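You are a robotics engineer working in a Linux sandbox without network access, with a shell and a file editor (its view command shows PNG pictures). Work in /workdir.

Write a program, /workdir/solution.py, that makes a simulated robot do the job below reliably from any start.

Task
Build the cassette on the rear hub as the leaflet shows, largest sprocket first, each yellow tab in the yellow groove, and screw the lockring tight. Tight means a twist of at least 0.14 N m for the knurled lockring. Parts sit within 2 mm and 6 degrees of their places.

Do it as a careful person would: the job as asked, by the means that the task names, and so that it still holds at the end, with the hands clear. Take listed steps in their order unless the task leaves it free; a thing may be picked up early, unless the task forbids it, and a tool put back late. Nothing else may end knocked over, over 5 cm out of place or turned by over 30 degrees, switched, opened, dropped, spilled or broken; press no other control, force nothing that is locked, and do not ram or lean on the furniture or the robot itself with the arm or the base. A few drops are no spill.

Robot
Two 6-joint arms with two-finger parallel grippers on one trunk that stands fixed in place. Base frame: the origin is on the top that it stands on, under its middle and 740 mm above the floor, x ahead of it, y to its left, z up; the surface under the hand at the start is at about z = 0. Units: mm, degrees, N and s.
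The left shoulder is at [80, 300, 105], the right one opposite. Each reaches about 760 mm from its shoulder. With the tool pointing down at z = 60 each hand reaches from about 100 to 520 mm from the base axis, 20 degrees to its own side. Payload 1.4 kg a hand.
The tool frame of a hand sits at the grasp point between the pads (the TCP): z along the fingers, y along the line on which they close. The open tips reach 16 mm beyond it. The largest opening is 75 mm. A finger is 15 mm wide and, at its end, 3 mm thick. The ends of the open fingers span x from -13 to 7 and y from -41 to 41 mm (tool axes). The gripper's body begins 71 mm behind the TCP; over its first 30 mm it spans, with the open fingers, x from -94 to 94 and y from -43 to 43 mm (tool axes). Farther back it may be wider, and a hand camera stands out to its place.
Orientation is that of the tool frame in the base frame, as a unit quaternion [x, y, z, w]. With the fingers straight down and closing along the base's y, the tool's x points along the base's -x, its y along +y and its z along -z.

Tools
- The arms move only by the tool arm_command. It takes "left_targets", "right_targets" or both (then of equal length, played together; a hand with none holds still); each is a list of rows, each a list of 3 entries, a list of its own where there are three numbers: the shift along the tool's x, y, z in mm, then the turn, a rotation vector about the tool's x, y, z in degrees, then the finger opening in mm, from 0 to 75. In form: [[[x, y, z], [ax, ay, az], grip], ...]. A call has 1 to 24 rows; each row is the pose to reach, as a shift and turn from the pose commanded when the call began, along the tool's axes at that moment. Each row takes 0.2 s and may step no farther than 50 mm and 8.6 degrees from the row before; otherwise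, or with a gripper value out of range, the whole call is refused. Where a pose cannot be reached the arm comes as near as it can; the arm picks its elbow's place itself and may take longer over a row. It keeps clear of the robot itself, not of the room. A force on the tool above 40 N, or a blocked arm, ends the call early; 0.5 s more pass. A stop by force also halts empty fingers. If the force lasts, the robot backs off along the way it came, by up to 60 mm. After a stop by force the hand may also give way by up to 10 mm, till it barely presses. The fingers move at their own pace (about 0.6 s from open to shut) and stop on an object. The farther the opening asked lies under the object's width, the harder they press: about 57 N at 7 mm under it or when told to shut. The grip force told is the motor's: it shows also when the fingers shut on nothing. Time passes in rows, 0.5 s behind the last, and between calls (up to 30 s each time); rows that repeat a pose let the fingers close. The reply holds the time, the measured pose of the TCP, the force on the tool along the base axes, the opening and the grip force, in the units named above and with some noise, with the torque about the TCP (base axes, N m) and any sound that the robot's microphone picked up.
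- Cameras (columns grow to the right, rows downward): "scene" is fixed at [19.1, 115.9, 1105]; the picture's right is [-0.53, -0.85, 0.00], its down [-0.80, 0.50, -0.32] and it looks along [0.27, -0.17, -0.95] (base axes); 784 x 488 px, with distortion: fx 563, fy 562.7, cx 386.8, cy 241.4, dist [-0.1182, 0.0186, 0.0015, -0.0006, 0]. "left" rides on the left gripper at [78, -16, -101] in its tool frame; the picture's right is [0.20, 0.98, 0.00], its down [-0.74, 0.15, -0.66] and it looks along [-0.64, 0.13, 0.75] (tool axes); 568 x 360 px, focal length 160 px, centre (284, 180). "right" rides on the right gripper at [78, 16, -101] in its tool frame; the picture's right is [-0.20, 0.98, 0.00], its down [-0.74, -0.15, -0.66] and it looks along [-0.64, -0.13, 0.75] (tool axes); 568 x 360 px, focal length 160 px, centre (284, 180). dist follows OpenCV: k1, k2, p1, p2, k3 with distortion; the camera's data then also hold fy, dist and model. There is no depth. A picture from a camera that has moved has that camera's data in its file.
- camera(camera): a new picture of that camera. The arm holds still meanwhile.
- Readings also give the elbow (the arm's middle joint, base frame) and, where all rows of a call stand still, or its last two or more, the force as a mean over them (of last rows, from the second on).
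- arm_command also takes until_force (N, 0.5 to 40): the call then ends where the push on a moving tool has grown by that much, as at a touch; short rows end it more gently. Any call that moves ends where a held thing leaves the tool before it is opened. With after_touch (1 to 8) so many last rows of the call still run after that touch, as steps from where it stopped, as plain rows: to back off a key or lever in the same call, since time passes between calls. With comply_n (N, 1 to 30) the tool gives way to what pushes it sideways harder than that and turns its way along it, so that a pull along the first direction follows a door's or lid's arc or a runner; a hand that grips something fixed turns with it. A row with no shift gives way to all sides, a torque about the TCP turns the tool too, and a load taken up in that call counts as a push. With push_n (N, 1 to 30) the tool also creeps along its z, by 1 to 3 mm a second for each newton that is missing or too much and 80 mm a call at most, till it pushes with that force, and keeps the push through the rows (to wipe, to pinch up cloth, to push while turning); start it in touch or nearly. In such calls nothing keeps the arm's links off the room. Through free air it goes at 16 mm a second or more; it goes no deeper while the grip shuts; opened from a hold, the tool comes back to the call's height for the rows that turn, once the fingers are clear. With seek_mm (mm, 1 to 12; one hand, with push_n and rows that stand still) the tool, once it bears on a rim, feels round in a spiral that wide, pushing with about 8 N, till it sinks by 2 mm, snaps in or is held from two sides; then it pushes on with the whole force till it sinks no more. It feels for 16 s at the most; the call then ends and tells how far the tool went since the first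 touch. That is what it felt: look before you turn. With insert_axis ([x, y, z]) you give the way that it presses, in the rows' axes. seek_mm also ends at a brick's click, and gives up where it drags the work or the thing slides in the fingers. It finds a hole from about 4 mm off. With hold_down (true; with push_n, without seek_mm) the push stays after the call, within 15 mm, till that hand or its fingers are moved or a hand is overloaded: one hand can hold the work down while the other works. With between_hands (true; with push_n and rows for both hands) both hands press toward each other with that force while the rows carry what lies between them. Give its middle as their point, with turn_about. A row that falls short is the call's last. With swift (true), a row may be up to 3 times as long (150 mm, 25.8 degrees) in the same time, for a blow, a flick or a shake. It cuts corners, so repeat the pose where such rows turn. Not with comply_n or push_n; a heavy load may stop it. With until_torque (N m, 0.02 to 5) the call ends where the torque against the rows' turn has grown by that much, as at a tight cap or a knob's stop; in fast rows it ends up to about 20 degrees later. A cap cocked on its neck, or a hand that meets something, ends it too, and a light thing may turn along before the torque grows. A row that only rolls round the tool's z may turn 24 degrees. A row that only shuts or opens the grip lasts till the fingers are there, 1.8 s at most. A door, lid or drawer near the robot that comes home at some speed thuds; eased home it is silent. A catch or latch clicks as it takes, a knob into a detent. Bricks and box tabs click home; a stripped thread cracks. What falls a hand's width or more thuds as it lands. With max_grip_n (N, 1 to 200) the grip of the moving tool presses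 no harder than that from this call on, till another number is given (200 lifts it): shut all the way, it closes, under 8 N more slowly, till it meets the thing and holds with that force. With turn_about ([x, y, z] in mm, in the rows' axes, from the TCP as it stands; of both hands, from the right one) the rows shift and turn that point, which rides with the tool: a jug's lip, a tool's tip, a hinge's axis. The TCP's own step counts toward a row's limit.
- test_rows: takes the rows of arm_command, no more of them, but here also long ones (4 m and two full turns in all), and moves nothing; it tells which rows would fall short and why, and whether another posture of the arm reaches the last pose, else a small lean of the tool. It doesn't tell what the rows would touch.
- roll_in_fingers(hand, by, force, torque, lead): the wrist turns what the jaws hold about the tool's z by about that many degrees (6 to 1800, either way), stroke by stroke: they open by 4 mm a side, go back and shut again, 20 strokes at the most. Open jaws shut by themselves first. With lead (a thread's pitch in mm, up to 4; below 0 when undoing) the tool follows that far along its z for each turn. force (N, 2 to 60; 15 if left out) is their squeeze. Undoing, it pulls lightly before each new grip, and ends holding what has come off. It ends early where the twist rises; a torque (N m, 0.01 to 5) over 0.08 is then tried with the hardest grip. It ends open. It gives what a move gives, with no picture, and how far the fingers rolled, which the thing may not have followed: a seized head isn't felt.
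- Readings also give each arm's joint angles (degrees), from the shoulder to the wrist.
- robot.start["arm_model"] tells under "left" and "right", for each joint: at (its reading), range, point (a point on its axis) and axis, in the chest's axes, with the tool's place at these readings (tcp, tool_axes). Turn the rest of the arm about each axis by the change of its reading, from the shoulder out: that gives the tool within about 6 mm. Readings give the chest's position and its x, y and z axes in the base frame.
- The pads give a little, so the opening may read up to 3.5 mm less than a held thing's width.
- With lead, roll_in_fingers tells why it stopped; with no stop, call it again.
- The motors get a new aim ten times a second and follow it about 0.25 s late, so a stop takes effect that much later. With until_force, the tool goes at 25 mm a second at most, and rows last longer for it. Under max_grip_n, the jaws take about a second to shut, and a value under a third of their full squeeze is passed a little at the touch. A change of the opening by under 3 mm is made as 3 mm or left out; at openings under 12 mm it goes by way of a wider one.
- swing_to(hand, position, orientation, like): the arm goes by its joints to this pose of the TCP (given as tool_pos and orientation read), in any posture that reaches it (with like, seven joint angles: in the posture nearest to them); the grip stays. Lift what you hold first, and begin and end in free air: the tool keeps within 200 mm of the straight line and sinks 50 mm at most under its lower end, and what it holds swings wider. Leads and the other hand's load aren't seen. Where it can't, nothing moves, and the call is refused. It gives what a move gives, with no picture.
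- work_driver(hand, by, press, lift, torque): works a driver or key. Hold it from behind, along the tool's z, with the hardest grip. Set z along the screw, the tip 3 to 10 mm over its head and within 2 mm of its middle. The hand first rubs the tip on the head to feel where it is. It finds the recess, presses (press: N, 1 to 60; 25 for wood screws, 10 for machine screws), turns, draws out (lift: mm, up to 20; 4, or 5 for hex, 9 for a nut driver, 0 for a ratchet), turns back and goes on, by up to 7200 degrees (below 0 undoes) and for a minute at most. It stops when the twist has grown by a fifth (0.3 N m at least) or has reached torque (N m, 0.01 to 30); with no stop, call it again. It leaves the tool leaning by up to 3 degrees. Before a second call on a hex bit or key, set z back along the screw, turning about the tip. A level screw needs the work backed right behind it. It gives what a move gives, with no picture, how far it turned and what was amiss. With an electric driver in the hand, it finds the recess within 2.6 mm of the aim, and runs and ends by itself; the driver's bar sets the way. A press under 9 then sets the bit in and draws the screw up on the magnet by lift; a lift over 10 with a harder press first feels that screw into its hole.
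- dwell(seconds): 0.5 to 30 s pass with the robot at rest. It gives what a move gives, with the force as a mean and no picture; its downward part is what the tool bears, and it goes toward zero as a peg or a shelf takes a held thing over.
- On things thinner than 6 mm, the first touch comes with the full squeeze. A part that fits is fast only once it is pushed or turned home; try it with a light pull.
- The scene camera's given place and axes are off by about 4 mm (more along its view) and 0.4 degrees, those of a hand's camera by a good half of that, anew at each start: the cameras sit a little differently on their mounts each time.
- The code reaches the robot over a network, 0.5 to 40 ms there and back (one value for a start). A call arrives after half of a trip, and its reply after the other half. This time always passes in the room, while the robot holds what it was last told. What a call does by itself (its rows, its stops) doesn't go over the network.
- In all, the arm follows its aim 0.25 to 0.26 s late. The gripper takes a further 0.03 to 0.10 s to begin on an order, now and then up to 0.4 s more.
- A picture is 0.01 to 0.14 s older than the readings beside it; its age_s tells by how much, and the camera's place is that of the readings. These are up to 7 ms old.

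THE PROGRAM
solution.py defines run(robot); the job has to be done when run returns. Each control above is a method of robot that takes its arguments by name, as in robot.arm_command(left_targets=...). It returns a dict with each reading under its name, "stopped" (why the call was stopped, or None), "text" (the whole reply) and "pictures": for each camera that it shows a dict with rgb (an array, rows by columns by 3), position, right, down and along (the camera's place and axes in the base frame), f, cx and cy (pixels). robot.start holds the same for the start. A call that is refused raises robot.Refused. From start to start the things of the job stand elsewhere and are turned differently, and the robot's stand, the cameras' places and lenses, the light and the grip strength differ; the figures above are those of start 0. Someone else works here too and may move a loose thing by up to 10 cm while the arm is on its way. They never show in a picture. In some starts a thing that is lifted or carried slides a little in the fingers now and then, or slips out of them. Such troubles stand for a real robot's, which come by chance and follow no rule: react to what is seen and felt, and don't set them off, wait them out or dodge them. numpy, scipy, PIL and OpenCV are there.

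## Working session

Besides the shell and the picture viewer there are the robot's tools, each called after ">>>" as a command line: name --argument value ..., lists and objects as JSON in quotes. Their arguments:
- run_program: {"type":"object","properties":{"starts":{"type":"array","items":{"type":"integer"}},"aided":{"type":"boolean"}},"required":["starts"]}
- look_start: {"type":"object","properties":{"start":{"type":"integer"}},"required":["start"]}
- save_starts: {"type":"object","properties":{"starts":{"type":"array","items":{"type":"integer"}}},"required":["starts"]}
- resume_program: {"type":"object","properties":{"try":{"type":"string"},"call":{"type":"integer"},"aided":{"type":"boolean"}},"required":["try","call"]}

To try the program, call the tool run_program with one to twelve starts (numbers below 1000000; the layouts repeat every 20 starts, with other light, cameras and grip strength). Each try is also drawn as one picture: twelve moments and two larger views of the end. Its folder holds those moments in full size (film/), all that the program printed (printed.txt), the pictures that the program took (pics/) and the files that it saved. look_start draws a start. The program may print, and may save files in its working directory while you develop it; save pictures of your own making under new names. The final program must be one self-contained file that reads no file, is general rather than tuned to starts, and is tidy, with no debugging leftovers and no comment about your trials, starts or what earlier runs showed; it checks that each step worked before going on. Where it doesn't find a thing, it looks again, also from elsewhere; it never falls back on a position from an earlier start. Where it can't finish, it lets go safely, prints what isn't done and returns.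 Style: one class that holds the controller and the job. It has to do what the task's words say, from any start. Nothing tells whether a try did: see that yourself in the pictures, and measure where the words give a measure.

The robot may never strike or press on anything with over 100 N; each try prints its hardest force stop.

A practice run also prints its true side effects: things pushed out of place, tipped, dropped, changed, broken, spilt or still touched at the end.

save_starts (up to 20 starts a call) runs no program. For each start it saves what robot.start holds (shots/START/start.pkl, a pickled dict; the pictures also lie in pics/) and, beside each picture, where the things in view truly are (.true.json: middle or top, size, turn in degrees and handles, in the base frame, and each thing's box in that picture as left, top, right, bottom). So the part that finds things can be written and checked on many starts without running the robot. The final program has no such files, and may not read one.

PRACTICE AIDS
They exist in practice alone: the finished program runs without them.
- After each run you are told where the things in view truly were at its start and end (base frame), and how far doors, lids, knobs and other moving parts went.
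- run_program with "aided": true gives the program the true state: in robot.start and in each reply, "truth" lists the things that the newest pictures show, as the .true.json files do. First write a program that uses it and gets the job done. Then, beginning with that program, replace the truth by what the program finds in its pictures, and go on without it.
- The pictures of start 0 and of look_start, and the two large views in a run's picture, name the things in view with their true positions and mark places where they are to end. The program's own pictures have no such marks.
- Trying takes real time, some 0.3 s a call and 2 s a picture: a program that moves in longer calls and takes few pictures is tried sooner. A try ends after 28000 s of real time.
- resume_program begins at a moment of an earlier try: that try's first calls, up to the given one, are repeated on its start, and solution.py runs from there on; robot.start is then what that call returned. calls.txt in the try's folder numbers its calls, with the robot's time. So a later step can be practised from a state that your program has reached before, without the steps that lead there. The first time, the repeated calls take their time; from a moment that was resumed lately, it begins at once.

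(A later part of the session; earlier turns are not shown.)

```bash
cd /workdir && sed -n 1,520p src/job.py
```

```text
# The arms.

JOINTS = [0, 1, 3, 4, 5, 6]
FRICTION = (.3, .75, .55, .42, .38, .42)  # degrees by which a moving joint trails its aim
PLAY = np.array([.17, 0, 0, 0, 0, 0])  # degrees by which a link can lie off its motor, either way
MARGIN = np.array([5, 5, 17, 6, 8, 8])  # degrees that a plan keeps from the joints' limits
STIFFNESS = np.array([1.3, 1.3, 1.3, .45, .3, .18])  # N m per degree that a joint lies off its aim
SCATTER = np.array([.16, .12, .4, .16, .14, .14])  # degrees by which a moved joint misses
TIP = pose(6.8, 0, 15)  # the fingers' lowest corner when the hand leans back
BODY = np.array([(x, y, z) for x in (-94, -45, 0, 45, 94) for y in (-50, 0, 50) for z in (-71, -120)])
BOARD, CRUISE = 9, 185  # heights of the board, and of the fingertips on their way
SHOULDER, CAP = -35.7, 7.3  # heights over the top of the splines: where the first sprocket lies, and the axle's bright cap


def forward(arm, q, part=np.eye(4)):
    """The pose of the tool (or of a part in it) at the joint angles q, and its change per degree of each joint."""
    M, axes, points = np.eye(4), [], []
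    for axis, point, angle in zip(arm.axes, arm.points, q - arm.rest):
        axes.append(M[:3, :3] @ axis)
        points.append(apply(M, point))
        turn = pose(0, 0, 0, *axis * angle)
        turn[:3, 3] = point - turn[:3, :3] @ point
        M = M @ turn
    M = M @ arm.flange @ part
    return M, np.vstack([np.radians(np.cross(axes, M[:3, 3] - np.array(points))).T, np.array(axes).T])


def solve(arm, goal, q, margin=2, offset=0):
    """Joint angles for a pose of the tool, and by how much they miss it. Out of reach, the hand leans further."""
    weight, low, high = np.array([1, 1, 1, .7, .7, .7]), arm.limits[:, 0] + margin, arm.limits[:, 1] - margin
    for _ in range(30):
        M, J = forward(arm, q + offset, TIP)
        miss, J = gap(goal @ TIP, M) * weight, J * weight[:, None]
        step = np.linalg.solve(J.T @ J + .001 * np.eye(6), J.T @ miss)
        J = J * ~((q <= low) & (step < 0) | (q >= high) & (step > 0))
        step = np.linalg.solve(J.T @ J + .001 * np.eye(6), J.T @ miss)
        before, q = q, np.clip(q + step / max(1, abs(step).max() / 20), low, high)
        if abs(q - before).max() < .01:
            break
    return q, norm(miss)


def between(A, B, t):
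    M = A @ pose(0, 0, 0, *rvec(inv(A) @ B) * t)
    M[:3, 3] = A[:3, 3] + (B[:3, 3] - A[:3, 3]) * t
    return M


def chain(keys, step, turn):
    """Poses along the straight lines from key to key."""
    poses = []
    for A, B in zip(keys, keys[1:]):
        way = gap(B, A)
        n = int(max(norm(way[:3]) / step, norm(way[3:]) / turn)) + 1
        poses += [between(A, B, k / n) for k in range(1, n + 1)]
    return poses


def hand(lean, x=0, y=0, z=0):
    """The tool's pose with the fingertips at this place, the camera towards +x and the hand leaning that way."""
    return pose(x, y, z, ay=lean) @ pose(ax=180) @ inv(TIP)


def raised(M, height):
    return pose(z=max(0, height - (M @ TIP)[2, 3])) @ M


class Trouble(Exception):
    """A step did not work and cannot be mended."""


class Cassette:
    END = 9
    def __init__(self, robot):
        self.robot, self.hub, self.parts, self.stack = robot, hub(), [], []
        for teeth in range(28, 14, -2):
            self.parts += [sprocket(teeth, 1.8), spacer()]
        self.parts += [sprocket(14, 1.8), sprocket(12, 4.3), lockring()]
        self.things = [self.hub] + self.parts
        self.arms = [self.make_arm(side, robot.start) for side in ('left', 'right')]
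        for k, item in enumerate(self.arms + self.things):
            item.slot, item.M = slice(6 * k, 6 * k + 6), None
        self.doubt = np.zeros((6 * k + 6, 6 * k + 6))
        for arm in self.arms:
            joints = inv(forward(arm, arm.q)[1])
            self.doubt[arm.slot, arm.slot] = joints @ spread(5, 5, 5, 3, 3, 3) @ joints.T

    # Moving.

    def make_arm(self, side, start):
        model, chest = start['arm_model'][side], pose(*start['chest position'])
        axes = np.array(model['axis'])[JOINTS]
        arm = Bag(side=side, axes=axes / norm(axes, axis=1)[:, None], points=apply(chest, model['point'])[JOINTS],
                  rest=np.array(model['at'])[JOINTS], limits=np.array(model['range'])[JOINTS],
                  flange=chest @ pose(*model['tcp'], *rvec(np.array(model['tool_axes']).T)), offset=np.zeros(6), grip=75,
                  held=None, lag=np.c_[np.zeros(6), FRICTION], lag_doubt=np.tile(spread(.3, .15), (6, 1, 1)))
        arm.limits[2, 0] = 30  # a straighter elbow follows its aim badly
        arm.q = arm.rest
        self.read(arm, start)
        arm.aim = arm.motors
        view = make_view(start['pictures'][side])
        tool = inv(view.pose) @ self.tool(arm)
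        arm.mount = inv(search(view, tool, finger_edges(arm.width), spread(4, 4, 4, .3, .3, .3)).M)
        return arm

    def read(self, arm, reply):
        side = arm.side
        told = pose(*reply[side + '_tool_pos'], *Rotation.from_quat(reply[side + '_orientation']).as_rotvec(degrees=True))
        arm.motors = solve(arm, told, np.array(reply[side + '_joint angles'])[JOINTS], -30)[0]
        arm.q = np.clip(arm.q, arm.motors - PLAY, arm.motors + PLAY)
        arm.width, arm.torque = reply[side + '_width'], np.array(reply[side + '_wrist_torque'])

    def tool(self, arm):
        """Where the tool is believed to be."""
        return forward(arm, arm.q + arm.offset)[0]

    def command(self, arm, aims, **options):
        origin, before = inv(forward(arm, arm.aim)[0]), arm.q
        rows = [six(origin @ forward(arm, aim)[0]).tolist() for aim in aims]
        reply = self.robot.arm_command(**{arm.side + '_targets': [[row[:3], row[3:], arm.grip] for row in rows]}, **options)
        for aim in aims:
            arm.q = np.clip(arm.q, aim - arm.lag @ [1, 1] - PLAY, aim - arm.lag @ [1, -1] + PLAY)
        self.read(arm, reply)
        cut = reply['stopped'] or 'out of reach' in reply['text']
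        arm.aim = arm.motors if cut else aims[-1]
        travel = abs(arm.q - before)
        self.loosen(arm, *.01 + .04 * travel + np.minimum(travel, [.15, 0, 0, 0, .15, .15]))
        arm.lag_doubt += spread(.025 + .008 * travel.max(), .01 + .004 * travel.max())
        if cut:
            arm.lag[:, 0], arm.lag_doubt[:, 0, 0] = 0, .5
        if arm.held and arm.width < arm.held_width - 4:
            arm.held.last, arm.held = self.tool(arm) @ arm.hold, None
            raise Trouble('it slipped out of the fingers')
        return not cut

    def play(self, arm, path, free=True, **options):
        """Follow a list of joint angles; False if stopped. A moving joint is led by what its friction holds it back,
        and a still one is aimed at the middle of its friction, where it stays put."""
        aims, mark, way = [arm.aim], arm.q, np.zeros(6)
        for q in path:
            moving = abs(q - mark) > .02
            way, mark = np.where(moving, np.sign(q - mark), way), np.where(moving, q, mark)
            if not free:
                way = np.clip((q - arm.q) / .15, -1, 1)
            aim = q + arm.lag[:, 0] + (arm.lag[:, 1] + PLAY) * way + (arm.motors - arm.q) * (1 - abs(way))
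            aim = np.clip(aim, arm.limits[:, 0] + .3, arm.limits[:, 1] - .3)
            step = gap(forward(arm, aim)[0], forward(arm, aims[-1])[0])
            aims += list(np.linspace(aims[-1], aim, int(max(norm(step[:3]) / 42, norm(step[3:]) / 7.5)) + 2)[1:])
        for k in range(1, len(aims), 24):
            if not self.command(arm, aims[k:k + 24], **options):
                return False
        for j in np.flatnonzero(way * free):
            h = np.array([1, way[j]])
            gain = arm.lag_doubt[j] @ h / (h @ arm.lag_doubt[j] @ h + SCATTER[j] ** 2)
            arm.lag[j] += gain * np.clip(q[j] + PLAY[j] * way[j] - arm.motors[j], -.7, .7)
            arm.lag_doubt[j] -= np.outer(gain, h @ arm.lag_doubt[j])
        return True

    def follow(self, arm, goals, **options):
        path = [arm.q]
        for goal in goals:
            path.append(solve(arm, goal, path[-1], offset=arm.offset)[0])
        return self.play(arm, path[1:], **options)

    def go(self, arm, *goals, step=30, **options):
        """Move the tool along straight lines, easing off at the end."""
        poses = chain([self.tool(arm), *goals], step, 6)
        if step > 6:
            poses[-1:] = [between(([self.tool(arm)] + poses)[-2], poses[-1], t) for t in (.65, .9, 1)]
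        return self.follow(arm, poses, **options)

    def travel(self, arm, goal):
        """Move the tool over the hub's height to the goal."""
        here = self.tool(arm)
        direct = all(self.clearance(M) > 40 for M in chain([here, goal], 20, 10)) and not arm.held
        low = max((here @ TIP)[2, 3], (goal @ TIP)[2, 3], 60)
        return self.go(arm, *(raised(M, low if direct else CRUISE) for M in (here, goal)), goal)

    def settle(self, arm, goal, part, within):
        """Bring a part (pose in the tool) within these bounds of the goal, by those joints that are worth their scatter."""
        axes, resting = np.kron(np.eye(2), goal[:3, :3].T) / np.array(within)[:, None], False
        for tries in range(20):
            M, J = forward(arm, arm.q + arm.offset, part)
            miss, J = axes @ gap(goal, M), axes @ J
            best, step = .8 * miss @ miss, None
            for use in product((0, 1), repeat=6):
                K = J * use
                x = np.linalg.solve(K.T @ K + .05 * np.eye(6), K.T @ miss)
                cost = norm(miss - K @ x) ** 2 + norm(.4 * SCATTER * K) ** 2
                if cost < best:
                    best, step = cost, x
            if abs(miss).max() < 1 + tries / 25 or step is None or abs(step).max() > 5:
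                if resting:
                    break
                resting = self.play(arm, [arm.q])
            else:
                resting = not self.play(arm, [arm.q + step * share for share in (.2, .6, 1)])

    def jaws(self, arm, opening, force=200):
        arm.grip, arm.held = float(np.clip(opening, 0, 75)), None
        self.command(arm, [arm.aim] * (6 if opening < arm.width else 4), max_grip_n=force)

    def post(self, arm, x, y, z, lean=0):
        return pose(x, y, az=bearing(arm.points[0, :2] - (x, y))) @ hand(lean, z=z)

    def park(self, arm):
        goal = self.post(arm, arm.points[0, 0] + 170, arm.points[0, 1] * 1.35, CRUISE)
        if norm(gap(goal, self.tool(arm))[:3]) > 40:
            self.travel(arm, goal)

    def clearance(self, tool):
        """How far the hand keeps from the hub and its sprockets."""
        points = apply(tool, np.vstack([BODY, finger_corners(60, 1), finger_corners(60, -1)]))
        if self.hub.M is None:
            return points[:, 2].min() - 130
        x, y, z = apply(inv(self.hub.M), points).T
        return np.maximum(np.hypot(x, y) - 60, z - 9).min()

    # Seeing. One Kalman filter holds the joints' unknown offsets and the poses of all things.

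    def loosen(self, item, *sigmas):
        self.doubt[item.slot, item.slot] += spread(*sigmas)

    def put(self, thing, M, *sigmas, like=None):
        """Believe that the thing is at M, either on its own or fixed to another thing."""
        thing.M = M
        self.doubt[thing.slot] = self.doubt[like.slot] if like else 0
        self.doubt[:, thing.slot] = self.doubt[:, like.slot] if like else 0
        self.loosen(thing, *sigmas)

    def in_sight(self, view, thing):
        """The thing's edges that neither the hub nor what is on it hides."""
        rows, eye = thing.edges, view.pose[:3, 3]
        if thing is self.hub:
            front = bearing(apply(inv(thing.M), eye))
            flanges = [arc(29.5, front + np.r_[45:131:12, -45:-131:-12], z=z, wall=2.2) for z in (-41.4, -94.1)]
            rows = np.vstack([rows, *flanges, arc(8.5, front + np.arange(-84, 85, 6), LIGHT, z=CAP)])
        if self.hub.M is None:
            return rows
        points, eye = apply(inv(self.hub.M) @ thing.M, rows[:, :3]), apply(inv(self.hub.M), eye)
        seen = np.ones(len(rows), bool)
        discs = [(17, z - 3) for z in range(-120, 4, 4)] + [(29.5, -44), (29.5, -97)]
        for r, z in discs + [(part.radius, part.seat) for part in self.stack if part is not thing]:
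            t = ((z - points[:, 2]) / (eye[2] - points[:, 2]))[:, None]
            inside = norm(points[:, :2] * (1 - t) + t * eye[:2], axis=1) < r + 1
            seen &= ~inside | (points[:, 2] > z - .5) | (r == 17) & (rows[:, 12] == YELLOW[2]) & (thing is self.hub)
        return rows[seen]

    def worth(self, view, thing):
        """About how much the picture can tell of the thing."""
        P = apply(inv(view.pose) @ thing.M, self.in_sight(view, thing)[:, :3])
        if len(P) < 20 or (view.pose[2, 3] - thing.M[2, 3]) < .3 * norm(P, axis=1).min():
            return 0
        free = (sample(view.free, project(view, P)[None])[0] > .99) & (P[:, 2] > 20)
        return (free * (100 / norm(P, axis=1)) ** 2).sum() * (free.sum() > .3 * len(thing.edges))

    def locate(self, arm, view, thing, start=None, least=.5):
        """Fit the thing in the picture and correct all beliefs by it; None if it is not where it should be."""
        guess, edges = inv(view.pose) @ thing.M, self.in_sight(view, thing)
        H = np.zeros((6, len(self.doubt)))
        H[:, arm.slot], H[:, thing.slot] = -forward(arm, arm.q + arm.offset, inv(self.tool(arm)) @ thing.M)[1], np.eye(6)
        H = np.kron(np.eye(2), thing.M[:3, :3].T) @ H
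        ray = np.r_[inv(guess)[:3, 3], 0, 0, 0]
        S = H @ self.doubt @ H.T + .003 ** 2 * np.outer(ray, ray) + spread(*[.001 * norm(ray)] * 3, .2, .2, .2)
        fit = search(view, guess, edges, S) if start is None else refine(view, start, edges, guess, S)
        self.note('fit', thing, fit)
        if fit.score < least or fit.surprise > 40:
            return None
        gain = self.doubt @ H.T @ inv(S)
        self.doubt -= gain @ (S - fit.cov) @ gain.T
        for _ in range(1 + (norm(fit.step) > 3)):
            change = gain @ six(inv(thing.M) @ view.pose @ fit.M)
            for item in self.arms:
                item.offset = item.offset + change[item.slot]
            for item in self.things:
                item.M = None if item.M is None else nudged(item.M, change[item.slot])
            view.pose = self.tool(arm) @ arm.mount
        return fit

    def look(self, arm, target=None):
        """Take a picture and fit what the hand holds, the target and the best landmarks."""
        view = make_view(self.robot.camera(camera=arm.side)['pictures'][arm.side])
        view.pose, view.found, camera = self.tool(arm) @ arm.mount, [], inv(arm.mount)
        for points in finger_corners(arm.width, 1), finger_corners(arm.width, -1), list(product((-35, 25), (-65, 65), (-55, -110))):
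            view.free[patch(view, apply(camera, points), 2)] = 0
        self.note('picture', arm, view)
        if arm.held:
            self.see_held(arm, view)
        worth = {thing: self.worth(view, thing) * (.4 if thing.kind == 'spacer' else 1) for thing in self.things if thing.M is not None}
        marks = sorted((thing for thing in worth if worth[thing] > 6), key=worth.get, reverse=True)[:6]
        for thing in marks + [target] * (target not in marks + [None]):
            if self.locate(arm, view, thing):
                view.found.append(thing)
        self.note('looked', arm, view)
        return view

    def see_held(self, arm, view):
        """Find the held part between the fingers, also if it has slid."""
        guess, edges, axes = inv(arm.mount) @ arm.hold, arm.held.edges, np.kron(np.eye(2), arm.hold[:3, :3])
        fit, slid = (search(view, guess, edges, axes.T @ cov @ axes) for cov in (spread(.7, .3, .7, 1, 2, 1), spread(4, 1, 4, 3, 8, 5)))
        self.note('held', arm.held, fit, slid)
        fit = slid if slid.score > fit.score + .06 else fit
        arm.hold, view.hold_score = arm.mount @ fit.M, fit.score
        rim, bore = (apply(fit.M, circle(r, 24, z=-arm.held.thick / 2)[:, :3]) for r in (arm.held.radius + 1, 16))
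        view.free[patch(view, rim, 2) & (~patch(view, bore, -1) | (arm.held.kind == 'lockring'))] = 0

    def spot(self, arm, view, things):
        """Search the whole picture for those of these things whose place is not known."""
        found, lost = [], [thing for thing in things if thing.M is None and thing is not arm.held]
        for thing in {thing.name: thing for thing in lost}.values():
            far = 550 if thing is self.hub else self.hub.M[0, 3] + 150 - thing.radius
            for M in candidates(view, thing, 7 if thing.kind == 'spacer' else 3, far):
                found.append((thing.name, identify(view, thing, M, 1 if view.found else 3)))
                self.note('candidate', thing, M, found[-1][1], 0)
        for name, fit in sorted(found, key=lambda entry: -entry[1].score):
            thing, M = next((thing for thing in lost if thing.name == name and thing.M is None), None), view.pose @ fit.M
            if thing and fit.score > .52 and all(other.M is None or norm(other.M[:2, 3] - M[:2, 3]) > .8 * max(other.radius, thing.radius)
                                                 for other in self.things):
                self.put(thing, pose(*M[:2, 3], thing.rest, az=yaw_of(M)), 50, 50, .15, .1, .1, 20)
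                if self.locate(arm, view, thing, fit.M):
                    view.found.append(thing)
                else:
                    thing.M = None

    def survey(self, wanted, places, height):
        """Look from one place after another until all these things are found."""
        for x, y in places:
            if all(thing.M is not None for thing in wanted):
                break
            arm, other = self.arms[::1 if y > 0 else -1]
            goal = self.post(arm, x, y, height)
            self.park(other)
            self.jaws(arm, 75)
            self.travel(arm, goal if self.clearance(goal) > 25 else raised(goal, CRUISE))
            self.spot(arm, self.look(arm), wanted)
        return all(thing.M is not None for thing in wanted)

    def find_all(self):
        if not self.survey([self.hub], product((300, 230, 370), (-130, 130, -10, -280, 280)), CRUISE):
            raise Trouble('the hub was not found')
        x, y = self.hub.M[:2, 3]
        self.survey(self.parts, [(x + dx, y + dy) for dx in (-100, 10) for dy in (-260, -130, 130, 260)], 80)

    # Handling.

    def plan(self, part):
        """The arm and grip that reach both the part and the hub with the least lean. A part that is too wide for
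        the jaws is taken between its bore and its rim, with the fingertips hardly showing below it."""
        plans, wide = [], part.radius > 36
        depth = part.thick + (2 if wide else 2.5 if part.thick < 4 else .5 if part.kind == 'sprocket' else -.5)
        depth = min(depth, part.M[2, 3] - BOARD - .5)
        tilt = 0 if part.kind == 'lockring' else 20 if wide else 14 if part.thick < 4 else 8
        for arm, turn, side in product(self.arms, range(-60, 61, 12), (1, -1) if wide else (0,)):
            to_part, to_hub = (bearing(arm.points[0] - thing.M[:3, 3]) for thing in (part, self.hub))
            to_hub = wrap(to_hub - yaw_of(self.hub.M))
            if part.kind == 'sprocket':
                yaw = at_hub = turn + 90 * side
            else:
                yaw, at_hub = turn - yaw_of(part.M) + (yaw_of(self.hub.M) if part.kind == 'spacer' else to_part), to_hub
                if part.kind == 'spacer' and abs(turn) > 48:
                    continue
            low = at_hub if part.kind == 'sprocket' else 0
            askew = abs(wrap(yaw + yaw_of(part.M) - to_part)) + abs(at_hub - to_hub)
            for lean in (14, 10, *range(16, 39, 2)):
                h, slope = depth - part.thick / 2, np.tan(np.radians(lean))
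                grip = hand(lean, (min(h / slope, 11.5) - h * slope) / 2, side * (part.radius + 16) / 2, -depth)
                plans.append(Bag(
                    arm=arm, part=part, wide=wide, tilt=tilt, below=depth - part.thick, lean=lean, turn=at_hub - low,
                    frame=pose(az=yaw - low), at=turn, grip=pose(az=yaw) @ grip, width=part.radius - 16 if wide else 2 * part.radius,
                    cost=abs(lean - 14) + .05 * askew + .02 * norm(arm.points[0] - part.M[:3, 3]) + (turn / 25) ** 2 * (part.kind == 'sprocket')))
        for plan in sorted(plans, key=lambda plan: plan.cost):
            goals = [self.top(plan) @ pose(z=z, ay=t) @ inv(plan.frame) @ plan.grip for z, t in ((0, 8 * wide), (12, tilt))] + [part.M @ plan.grip]
            if self.has_room(part, plan) and all(solve(plan.arm, goal, plan.arm.rest, MARGIN)[1] < .5 for goal in goals) and self.allowed(plan):
                return plan

    def allowed(self, plan):
        """Whether the robot lets the hand come this near to its own body."""
        arm, goal = plan.arm, plan.part.M @ plan.grip
        inwards = (arm.points[0] - goal[:3, 3]) * [1, 1, 0]
        goals = raised(self.tool(arm), CRUISE), raised(goal, CRUISE), pose(*8 * inwards / norm(inwards) - [0, 0, 5]) @ goal
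        origin = inv(forward(arm, arm.aim)[0])
        rows = [six(origin @ forward(arm, solve(arm, goal, arm.rest, offset=arm.offset)[0])[0]).tolist() for goal in goals]
        text = self.robot.test_rows(**{arm.side + '_targets': [[row[:3], row[3:], 60] for row in rows]})['text']
        self.note('test', plan.part, text[:200]) if 'fall short' in text else 0
        return 'row 3' not in text

    def has_room(self, part, plan):
        tool = part.M @ plan.grip
        tips = apply(tool, [(x, y * (plan.width / 2 + 10), 15) for x in (-8, 8) for y in (-1, 1)])
        others = [other for other in self.parts if other is not part and other.M is not None and other not in self.stack]
        if self.clearance(tool) < 5 or norm((tool @ plan.arm.mount)[:2, 3] - plan.arm.points[0, :2]) < 105:
            return False
        return all(norm(tips[:, :2] - other.M[:2, 3], axis=1).min() > other.radius + 2 for other in others)

    def pick(self, part, plan):
        arm = plan.arm
        self.park(self.arms[arm is self.arms[0]])
        arm.grip = min(75, plan.width + 13)
        self.travel(arm, pose(z=50) @ part.M @ plan.grip)
        for height in (10, 0, None):
            if part not in self.look(arm, part).found:
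                part.last, part.M = part.M, None
                raise Trouble('it was not where it had been seen')
            if height is not None:
                self.go(arm, pose(z=height) @ part.M @ plan.grip, step=20 if height else 4)
        self.settle(arm, part.M, inv(plan.grip), (1.6, 1.6, .6, 1, 1, 2.5))
        self.jaws(arm, plan.width - 10)
        self.loosen(part, 1.5, 1.5, .25, .7, .7, 2)
        view = self.look(arm, part)
        self.note('gripped', part, plan, self.below(plan, inv(self.tool(arm)) @ part.M))
        if part not in view.found or abs(arm.width - plan.width + 1) > 3.5 or abs(self.below(plan, inv(self.tool(arm)) @ part.M) - plan.below) > 1:
            self.jaws(arm, plan.width + 13)
            self.go(arm, pose(z=30) @ self.tool(arm), step=8)
            raise Trouble('the grip was not good')
        arm.held, arm.hold, arm.held_width, part.M = part, inv(self.tool(arm)) @ part.M, arm.width, None
        self.go(arm, pose(z=15) @ self.tool(arm), step=5)

    def below(self, plan, hold):
        """How far the fingertip that is nearer to the part's middle stands out under it."""
        tips = apply(inv(hold), [finger_corners(plan.width, side)[0] for side in (-1, 1)])
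        return -plan.part.thick - (tips[norm(tips[:, :2], axis=1).argmin(), 2] if plan.wide else tips[:, 2].mean())

    def top(self, plan):
        """The frame on top of the splines whose x points to the side that the part is tipped to."""
        return self.hub.M @ pose(az=plan.turn)

    def underside(self, plan):
        """The middle of the held part's underside, in the tool."""
        return plan.arm.hold @ plan.frame @ pose(z=-plan.part.thick)

    def over(self, plan, out, across, z, tilt, yaw=0):
        """The tool's pose that puts the held part there."""
        return self.top(plan) @ pose(out, across, z, ay=tilt) @ pose(az=yaw) @ inv(self.underside(plan))

    def where(self, plan):
        return six(inv(self.top(plan)) @ self.tool(plan.arm) @ self.underside(plan))

    def guide(self, plan, keys, step=1.5):
        return self.follow(plan.arm, chain([self.over(plan, *key) for key in keys], step, 2), free=False)

    def press(self, plan, across, *keys):
        """Lead the held part through these places (z, tilt, yaw) while it bears inwards, aside and down with these forces."""
        arm, q, path = plan.arm, plan.arm.q, []
        for z, tilt, yaw, *force in keys:
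            q = solve(arm, self.over(plan, 0, across, z, tilt, yaw), q, offset=arm.offset)[0]
            lever = np.degrees(forward(arm, q + arm.offset, self.underside(plan))[1][:3]) / 1000
            path.append(q - self.top(plan)[:3, :3] @ force @ lever / STIFFNESS)
        return self.play(arm, path, free=False)

    def hook(self, plan, across):
        """Lower the tipped part till its bore's low side is outside the splines, pull that side against them, and level it."""
        arm, tilt = plan.arm, plan.tilt
        q = solve(arm, self.over(plan, 1 + tilt / 10, across, 1, tilt), arm.q, offset=arm.offset)[0] + arm.offset
        lift = np.eye(6)[1] / forward(arm, q, self.underside(plan))[1][2, 1]
        start = forward(arm, q + (3 + tilt / 5) * lift, self.underside(plan))[0]
        self.go(arm, start @ inv(self.underside(plan)), step=4)
        self.look(arm, self.hub)
        self.settle(arm, start, self.underside(plan), (1, .6, 2, 2, 2, 1.2))
        self.note('start', plan.part, self.where(plan))
        self.play(arm, [arm.q - lift * (self.where(plan)[2] + 1) * k / 4 for k in range(1, 5)], free=False)
        self.note('down', plan.part, self.where(plan)[:3])
        self.press(plan, across, *np.linspace((0, tilt, 0, 0, 0, .5), (0, tilt, 0, 3.5, 0, 2), 4))
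        self.press(plan, across, *[(0, tilt, 1.5 * s, 3.5, 1.3 * s, 2) for s in (1, 1, -1, -1, .6, .6, -.6, 0)])
        if plan.wide:
            self.press(plan, across, *np.linspace((0, tilt, 0, 3.5, 0, 2), (-.5, self.END, 0, 3.5, 0, 2.2), 6))
        else:
            self.press(plan, across, *np.linspace((0, tilt, 0, 3, 0, 1.5), (-2, 0, 0, 2, 0, 1.5), 6), (-4, 0, 0, 0, 0, 2), (-5, 0, 0, 0, 0, 2))
        self.look(arm, self.hub)
        self.note('hooked', plan.part, self.where(plan), 'p%.1f' % self.below(plan, arm.hold))
        return self.where(plan)

    def mount(self, part, plan):
        arm, across = plan.arm, 0
        self.travel(arm, self.over(plan, 0, 0, 32, plan.tilt))
        self.look(arm, self.hub)
        self.go(arm, self.over(plan, 1, 0, 14, plan.tilt), step=10)
        for _ in range(5):
            out, aside, z, roll, tilt, _ = self.hook(plan, across)
            if (z < 2.2 and abs(out) < 1.5 and abs(aside) < 2 and abs(roll) < 4) if plan.wide else z < -2:
                break
            across = np.clip(across - .6 * aside, -1.5, 1.5)
            self.guide(plan, [(out, aside, z, tilt), (1, aside, 7, plan.tilt)], 3)
        else:
            raise Trouble('hook')
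        floor = part.seat - part.thick + self.below(plan, arm.hold)
        if not plan.wide and floor < z - 3:
            self.go(arm, self.over(plan, 0, aside, floor + 1, 0), step=4, free=False)
        self.jaws(arm, arm.width + 9)
        self.go(arm, raised(self.tool(arm), self.hub.M[2, 3] + 22), step=8)
        self.stack.append(part)
        self.look(arm, self.hub)
        self.note('released', part, plan)

    def fetch(self, part):
        if part.M is None:
            x, y = getattr(part, 'last', self.hub.M)[:2, 3]
            places = [(x - 40, y)] + [(self.hub.M[0, 3] + dx, self.hub.M[1, 3] + dy) for dx in (30, -60) for dy in (-190, 190, -300, 300)]
            if not self.survey([part], places, 80):
                raise Trouble('lost')
        plan = self.plan(part)
        self.note('plan', part, plan)
        self.pick(part, plan)
        return plan

    def build(self):
        self.find_all()
        self.proceed()

    def proceed(self):
        for part in self.parts[len(self.stack):-1]:
            seat = (self.stack[-1].seat if self.stack else SHOULDER) + part.thick
            if part.kind == 'spacer':
                spacers = [other for other in self.parts if other.kind == 'spacer' and other not in self.stack]
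                part = min(spacers, key=lambda other: -other.M[1, 3] if other.M is not None else 1e9)
            part.seat = seat
            for _ in range(6):
                try:
                    self.mount(part, self.fetch(part))
```

```bash
cd /workdir && sed -n 520,540p src/job.py; cat src/dbg.py src/dev.py; cat src/y8.py src/y7.py src/y2.py; cat tmp/land.py; cat mk.sh
```

```text
                    self.mount(part, self.fetch(part))
                    break
                except Trouble as trouble:
                    print(trouble)
                    if str(trouble) in ('hook', 'lost', 'not seated'):
                        raise
            else:
                raise Trouble('gave up')

    def note(self, *what):
        pass
import pickle, json, glob, time
np.set_printoptions(suppress=True,linewidth=200,precision=2)
def draw(v,M,mod,sc=4,pad=40,gamma=1,im=None):
    im=cv2.resize((255*(v.image/255)**gamma).astype(np.uint8),None,fx=sc,fy=sc,interpolation=cv2.INTER_CUBIC)
    u0=outline(v,M,mod)[1]; fr=sample(v.free,u0[None])[0]>.99; uv=(u0+.5)*sc-.5
    for u,f in zip(uv.clip(-9999,9999),fr): cv2.circle(im,tuple(int(round(k)) for k in u),1,(255,0,255) if f else (0,120,255),-1)
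    a=np.maximum(uv.min(0).astype(int)-pad,0); b=np.maximum(uv.max(0).astype(int)+pad,a+10)
    return im[a[1]:b[1],a[0]:b[0]]
def mont(ims,cols,out='tmp/a.png'):
    H=max(i.shape[0] for i in ims);W=max(i.shape[1] for i in ims)
    ims=[cv2.copyMakeBorder(i,0,H-i.shape[0],0,W-i.shape[1],0) for i in ims]
    while len(ims)%cols: ims.append(ims[0]*0)
    cv2.imwrite(out,np.vstack([np.hstack(ims[i:i+cols]) for i in range(0,len(ims),cols)])[:,:,::-1])
def picfile(p):
    d=json.load(open(p[:-4]+'.json')); d['rgb']=cv2.imread(p)[:,:,::-1].copy(); return d
NAME={28:'twenty eight',26:'twenty six',24:'twenty four',22:'twenty two',20:'twenty tooth',18:'eighteen',16:'sixteen',14:'fourteen',12:'twelve'}
def truename(t): return NAME[int(t.name[:2])] if t.kind=='sprocket' else dict(spacer='cassette spacer',lockring='knurled',hub='rear hub')[t.kind]
def logview(e):
    im=e['rgb'].astype(np.float32)
    return Bag(image=im,log=np.log(cv2.GaussianBlur(im,(0,0),.6)+12),free=e['free'].astype(np.float32),f=159.7,c=np.array([283.5,179.5]),pose=e['pose'])

class Counted:
    def __init__(s,r,n=0): s.r=r; s.n=n; s.start=r.start; s.Refused=r.Refused; s.last=r.start; s.truth={}; s.calls=[]
    def __getattr__(s,k):
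        f=getattr(s.r,k)
        def g(**kw):
            s.n+=1
            if s.n>4000: raise RuntimeError('too many calls')
            r=f(**kw)
            if k not in('camera','test_rows'):
                s.last=r
                if 'out of reach' in r['text']: print('  SHORT',s.n,[l for l in r['text'].split('\n') if 'out of reach' in l][0][50:200])
                if r['stopped']: print('  STOP',s.n,r['stopped'])
            t=r.get('truth')
            if t: s.truth=t
            return r
        return g
def flat(x): return ' '.join('%.1f'%v for v in np.ravel(x))
class Dev(Cassette):
    verbose=0; mute=('start','down','test')
    def __init__(s,robot):
        s.log=[]; s.moves=[]; s.fits=[]; super().__init__(robot)
    def true(s,t):
        T=s.robot.truth; T=T.get('things',[]) if isinstance(T,dict) else T
        T=[x for x in T if x['name'].startswith(truename(t))]
        if t.kind=='spacer' or t.kind=='lockring': T=sorted(T,key=lambda x:-x['centre'][2])[:1]
        return [(x['centre'],x['yaw'],x['tilt']) for x in T]
    def command(s,arm,aims,**o):
        q=arm.motors; r=super().command(arm,aims,**o); s.moves.append((s.robot.n,arm.side,q,np.array(aims),arm.motors,arm.width,s.robot.last[arm.side+'_ft_force'],arm.torque)); return r
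    def note(s,what,a,*m):
        n=s.robot.n
        if what=='picture':
            s.fits=[]; v=m[0]
            s.log.append(dict(n=n,tag='',side=a.side,rgb=v.image.astype(np.uint8),free=v.free>.5,pose0=v.pose,q=a.q,motors=a.motors,offset0=a.offset,mount=a.mount,width=a.width,truth=s.robot.truth,fits=s.fits))
        elif what=='looked':
            s.log[-1].update(pose=m[0].pose,offset=a.offset,held=a.held and a.held.name,hold=a.held and a.hold,things=[(t.name,t.M) for t in s.things],stack=[(t.name,t.seat) for t in s.stack],doubt=np.sqrt(np.diag(s.doubt)))
            if s.verbose: print('  look',n,len(s.log)-1,a.side[0],flat(gap(m[0].pose,s.log[-1]['pose0'])),'|',*['%s %.2f/%.0f'%(k[:3],f['score'],f['surprise']) for k,f in s.fits])
        elif what=='fit': s.fits.append((a.name,{k:v for k,v in vars(m[0]).items()}))
        elif what=='held':
            s.fits.append(('held',vars(m[0]))); s.fits.append(('slid',vars(m[1])))
        elif what=='candidate':
            if s.verbose>1 and m[1].score>.45: print('   cand',a.name[:3],flat(m[0][:2,3]),'%.2f %.2f'%(m[1].score,m[2]))
        elif what=='plan':
            p=m[0]; print('#',n,a.name,p and (p.arm.side,p.lean,round(p.at)),flat(a.M[:3,3])); s.save('%d'%len(s.stack))
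        elif what=='gripped':
            p=m[0]; s.log[-1]['tag']='grip '+a.name[:3]; print(' grip w%.1f p%.1f'%(p.arm.width-p.width,m[1]),end=';')
        elif what=='released': s.log[-1]['tag']='rel '+a.name[:3]; print(' released',len(s.log)-1,s.true(a),'want %.1f'%(140.8+a.seat-a.thick/2)); s.check(a)
        elif what in s.mute: pass
        else: print(' '+what,*[flat(x) if isinstance(x,np.ndarray) else x for x in m],end=';')
    def check(s,a):
        t=s.true(a)
        if t and abs(t[0][0][2]-(140.8+a.seat-a.thick/2))>1.6: raise Trouble('not seated')
    def dump(s):
        for e in s.log:
            if e['rgb'].ndim==3: e['rgb']=cv2.imencode('.png',e['rgb'])[1]; e['free']=np.packbits(e['free'])
        pickle.dump(dict(log=s.log,moves=s.moves,arms=[{k:v for k,v in vars(a).items() if k!='held'} for a in s.arms]),open('log.pkl','wb'))
    def save(s,tag):
        d={k:x for k,x in vars(s).items() if k not in('robot','log','moves','fits')}
        class P(pickle.Pickler):
            def persistent_id(_,o):
                if isinstance(o,Bag):
                    if id(o) not in ids: ids[id(o)]=len(bags); bags.append(o)
                    return ids[id(o)]
        ids={};bags=[]
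        with open('ck_%s.pkl'%tag,'wb') as f:
            P(f).dump((d,s.robot.n)); k=0
            while k<len(bags): P(f).dump(vars(bags[k])); k+=1
def resume(robot,run,tag,start='*'):
    bags={}
    class U(pickle.Unpickler):
        def persistent_load(_,k): return bags.setdefault(k,Bag())
    with open(glob.glob('/workdir/runs/%03d_start%s/ck_%s.pkl'%(run,start,tag))[0],'rb') as f:
        d,n=U(f).load(); k=0
        while k<len(bags): vars(bags[k]).update(U(f).load()); k+=1
    c=Dev.__new__(Dev); vars(c).update(d); c.robot=Counted(robot,n); c.log=[]; c.moves=[]; c.fits=[]; return c
def loadlog(run,start='*'):
    D=pickle.load(open(glob.glob('/workdir/runs/%03d_start%s/log.pkl'%(run,start))[0],'rb'))
    for e in D['log']: e['rgb']=cv2.imdecode(e['rgb'],1); e['free']=np.unpackbits(e['free']).reshape(360,568)
    return D
class T(Dev):
    END=10.5
def run(robot):
    c=T(Counted(robot))
    try:
        c.find_all()
        for part in c.parts[0:12:2]:
            part.seat=(c.stack[-1].seat if c.stack else SHOULDER)+part.thick
            for _ in range(5):
                try: c.mount(part,c.fetch(part)); break
                except Trouble as t:
                    print(t)
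                    if str(t) in ('hook','lost','not seated'): raise
    except Trouble as e: print('TROUBLE',e)
    finally: c.dump()
class T(Dev):
    def tr(s,a):
        c,y,t=s.true(a)[0]; return '(%s)'%flat(np.array(c)-[350.3,19.8,141.7])
    def trial(s,plan,D,P,end,across):
        arm, tilt = plan.arm, plan.tilt
        q = solve(arm, s.over(plan, 1 + tilt / 10, across, 1, tilt), arm.q, offset=arm.offset)[0] + arm.offset
        lift = np.eye(6)[1] / forward(arm, q, s.underside(plan))[1][2, 1]
        start = forward(arm, q + (3 + tilt / 5) * lift, s.underside(plan))[0]
        s.go(arm, start @ inv(s.underside(plan)), step=4)
        s.look(arm, s.hub)
        s.settle(arm, start, s.underside(plan), (1, .6, 2, 2, 2, 1.2))
        s.play(arm, [arm.q - lift * (s.where(plan)[2] + 1) * k / 4 for k in range(1, 5)], free=False)
        print('D',D,'P',P,'down',flat(s.where(plan)[:3]),end=' ')
        s.press(plan, 0, *np.linspace((0, tilt, 0, 0, 0, .5), (0, tilt, 0, P, 0, D), 4))
        s.press(plan, 0, *[(0, tilt, 2 * k, P, 2.5 * k, D) for k in (1, 1, -1, -1, .6, .6, -.6, 0)])
        w=s.where(plan); s.look(arm, s.hub)
        print('| pulled',flat(w[:3]),'>',flat(s.where(plan)),s.tr(plan.part),end=' ')
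        s.press(plan, 0, *np.linspace((0, tilt, 0, P, 0, D), (0, end, 0, P*.8, 0, D), 6))
        w=s.where(plan); s.look(arm, s.hub)
        print('| level',flat(w[:3]),'>',flat(s.where(plan)),s.tr(plan.part),'w',arm.width)
        out, aside, z, roll, tilt, _=s.where(plan)
        s.guide(plan, [(out, aside, z, tilt), (1, aside, 7, plan.tilt)], 3)
def run(robot):
    c=resume(robot,38,'8',2); c.__class__=T
    try:
        part=c.parts[8]; plan=c.fetch(part); arm=plan.arm
        c.travel(arm, c.over(plan, 0, 0, 32, plan.tilt)); c.look(arm, c.hub); c.go(arm, c.over(plan, 1, 0, 14, plan.tilt), step=10); print()
        for across in (0,1,-1):
            for D,P in ((1.5,3.5),(3,3.5),(4.5,3.5),(4.5,5),(6,5)): c.trial(plan,D,P,7,across)
    except Trouble as e: print('TROUBLE',e)
    finally: c.dump()
def run(robot):
    c=Dev(Counted(robot)); c.verbose=0
    try: c.build(); c.save('end')
    except Trouble as e: print('TROUBLE',e)
    finally: c.dump()
import numpy as np,cv2,sys
G=2.0  # tangential clearance deg
def tooth(a,extra):
    a=abs((a+180)%360-180); return (a<15+extra)|((abs((a+20)%40-20)<10+extra)&(a>20))
A,R=np.meshgrid(np.arange(0,360,.5),np.r_[16.12,16.4,16.9,17.42,17.8,18.4,19.2,20,21]); m=(R>17.4)|tooth(A,0); A,R=A[m],R[m]
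def rest(x,y,tilt,low,yaw=0):
    u,v=R*np.cos(np.radians(A+yaw-low)),R*np.sin(np.radians(A+yaw-low)); t=np.radians(tilt)
    X,Y=x+u*np.cos(t),y+v; r=np.hypot(X,Y); o=(r<15.8)|((r<17.1)&~tooth(np.degrees(np.arctan2(Y,X))+low,G))
    return (u[o]*np.sin(t)).max() if o.any() else -9
ims=[]; xs=np.arange(-.5,6,.1); ys=np.arange(-4.5,4.51,.1)
for tilt,low,yaw in ((20,20,0),(20,20,1.5),(20,20,-1.5),(20,20,3),(20,62,0),(20,14,0),(20,26,0),(14,20,0)):
    Z=np.array([[rest(x,y,tilt,low,yaw) for y in ys] for x in xs])/np.sin(np.radians(tilt))/17
    im=cv2.applyColorMap(((Z.clip(-.3,1.1)+.3)/1.4*255).astype(np.uint8),cv2.COLORMAP_TURBO); im=cv2.resize(im,None,fx=5,fy=5,interpolation=0)
    for k in range(5,65,10): cv2.line(im,(0,k*5+2),(8,k*5+2),(255,255,255)); cv2.putText(im,str(k//10),(10,k*5+8),0,.4,(255,255,255))
    for k in range(5,90,10): cv2.line(im,(k*5+2,315),(k*5+2,325),(255,255,255))
    cv2.putText(im,'t%d low%d yaw%g'%(tilt,low,yaw),(90,14),0,.5,(255,255,255)); ims.append(cv2.copyMakeBorder(im,2,2,2,2,0))
cv2.imwrite('tmp/a.png',np.vstack([np.hstack(ims[:4]),np.hstack(ims[4:])]))
cd /workdir; cat src/vis.py src/job.py src/dbg.py src/dev.py > tmp/lib3.py; cat tmp/lib3.py src/$1.py > solution.py; python -c "import ast;ast.parse(open('solution.py').read())"
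```

```bash
cd /workdir && ls runs | tail -20; cat tmp/c.py tmp/w.py tmp/s.py tmp/l.py
```

```text
030_start2
031_start0
031_start2
032_start2
033_start2
034_start2
035_start0
035_start2
036_start0
036_start2
037_start0
038_start0
038_start2
039_start2
040_start1
040_start3
040_start5
041_start1
041_start3
041_start5
import sys; sys.path.insert(0,'tmp')
from lib3 import *
# c.py run start [a:b] : believed vs true pose of held part (hub-relative, base axes)
L=loadlog(int(sys.argv[1]),sys.argv[2])['log']; a,b=map(int,sys.argv[3].split(':')) if len(sys.argv)>3 else (0,999)
for i,e in list(enumerate(L))[a:b]:
    if not e['held']: continue
    T=e['truth']; T=T.get('things',[]) if isinstance(T,dict) else T
    t=sprocket(int(e['held'][:2]),4.3 if e['held'][:2]=='12' else 1.8) if e['held'][0].isdigit() else spacer() if e['held']=='spacer' else lockring()
    c=[x for x in T if x['name'].startswith(truename(t))]; H=e['things'][0][1]
    if not c: continue
    c=max(c,key=lambda x:x['centre'][2]); h=np.array([50*round(H[0,3]/50)+.3,50*round((H[1,3]+130)/50)-130-.2,140.8])
    P=e['pose']@inv(e['mount'])@e['hold']; bb=apply(P,[0,0,-t.thick/2])-H[:3,3]
    f=dict(e['fits'])
    print(i,e['n'],e['held'][:3],'bel',flat(bb),'yaw %.1f tilt %.1f'%(wrap(yaw_of(P)-yaw_of(H)),tilt_of(P)),'| true',flat(c['centre']-h),c['yaw']+90,c['tilt'],'| w %.1f sc %.2f %.2f'%(e['width'],f['held']['score'],f['slid']['score']),'slid',flat(six(inv(f['held']['M'])@f['slid']['M'])))
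import sys; sys.path.insert(0,'tmp')
from lib3 import *
# w.py run start a:b : held part's underside (hub axes: x towards groove) after each move, and its aim
D=loadlog(int(sys.argv[1]),sys.argv[2]); a,b=map(int,sys.argv[3].split(':')); L=D['log']; A={x['side']:Bag(**x) for x in D['arms']}
for n,side,q0,aims,q,w,F,T in D['moves']:
    if not a<=n<b: continue
    e=[e for e in L if e['n']<n and e['side']==side][-1]
    if not e['held']: continue
    th=4.3 if e['held'][:2]=='12' else 2.5 if e['held']=='spacer' else 1.8
    H=e['things'][0][1]; f=lambda q:six(inv(H)@forward(A[side],q+e['offset'],e['hold']@pose(z=-th))[0])
    print(n,len(aims),'at',flat(f(q)),'| aim',flat(f(aims[-1])),'| aim-q',flat(aims[-1]-q),'| F',flat(H[:3,:3].T@F),'w',w)
import sys; sys.path.insert(0,'tmp')
from lib3 import *
# s.py run start idx,idx|a:b|tagprefix [scale] [box] [cols]
L=loadlog(int(sys.argv[1]),sys.argv[2])['log']; A=sys.argv[3:]
ids=range(*map(int,A[0].split(':'))) if ':' in A[0] else [i for i,e in enumerate(L) if e['tag'].startswith(A[0])] if A[0][0].isalpha() else [int(i) for i in A[0].split(',')]
sc=float(A[1]) if len(A)>1 else 2; b=[int(x) for x in (A[2] if len(A)>2 else '170,50,400,240').split(',')]
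ims=[]
for i in ids:
    if i>=len(L): break
    im=cv2.resize(L[i]['rgb'][b[1]:b[3],b[0]:b[2]],None,fx=sc,fy=sc,interpolation=cv2.INTER_CUBIC); im=(255*(im/255)**.75).astype(np.uint8); cv2.putText(im,'%d %s'%(i,L[i]['tag']),(3,14),0,.5,(255,0,255),1); ims.append(im)
mont(ims,int(A[3]) if len(A)>3 else 4)
import sys; sys.path.insert(0,'tmp')
from lib3 import *
# l.py run start a:b  -> moves and looks by call number
D=loadlog(int(sys.argv[1]),sys.argv[2]); a,b=map(int,sys.argv[3].split(':')); out=[]
for n,side,q0,aims,q,w,F,T in D['moves']:
    if a<=n<b: out.append((n,'%d %s rows%d q %s | aim-q %s w%.1f F %s'%(n,side[0],len(aims),flat(q),flat(aims[-1]-q),w,flat(F))))
for i,e in enumerate(D['log']):
    if a<=e['n']<b: out.append((e['n'],'%d LOOK %d d %s | %s'%(e['n'],i,flat(gap(e['pose'],e['pose0'])),' '.join('%s %.2f/%.0f'%(k[:4],f['score'],f['surprise']) for k,f in e['fits']))))
for n,s in sorted(out): print(s)
```

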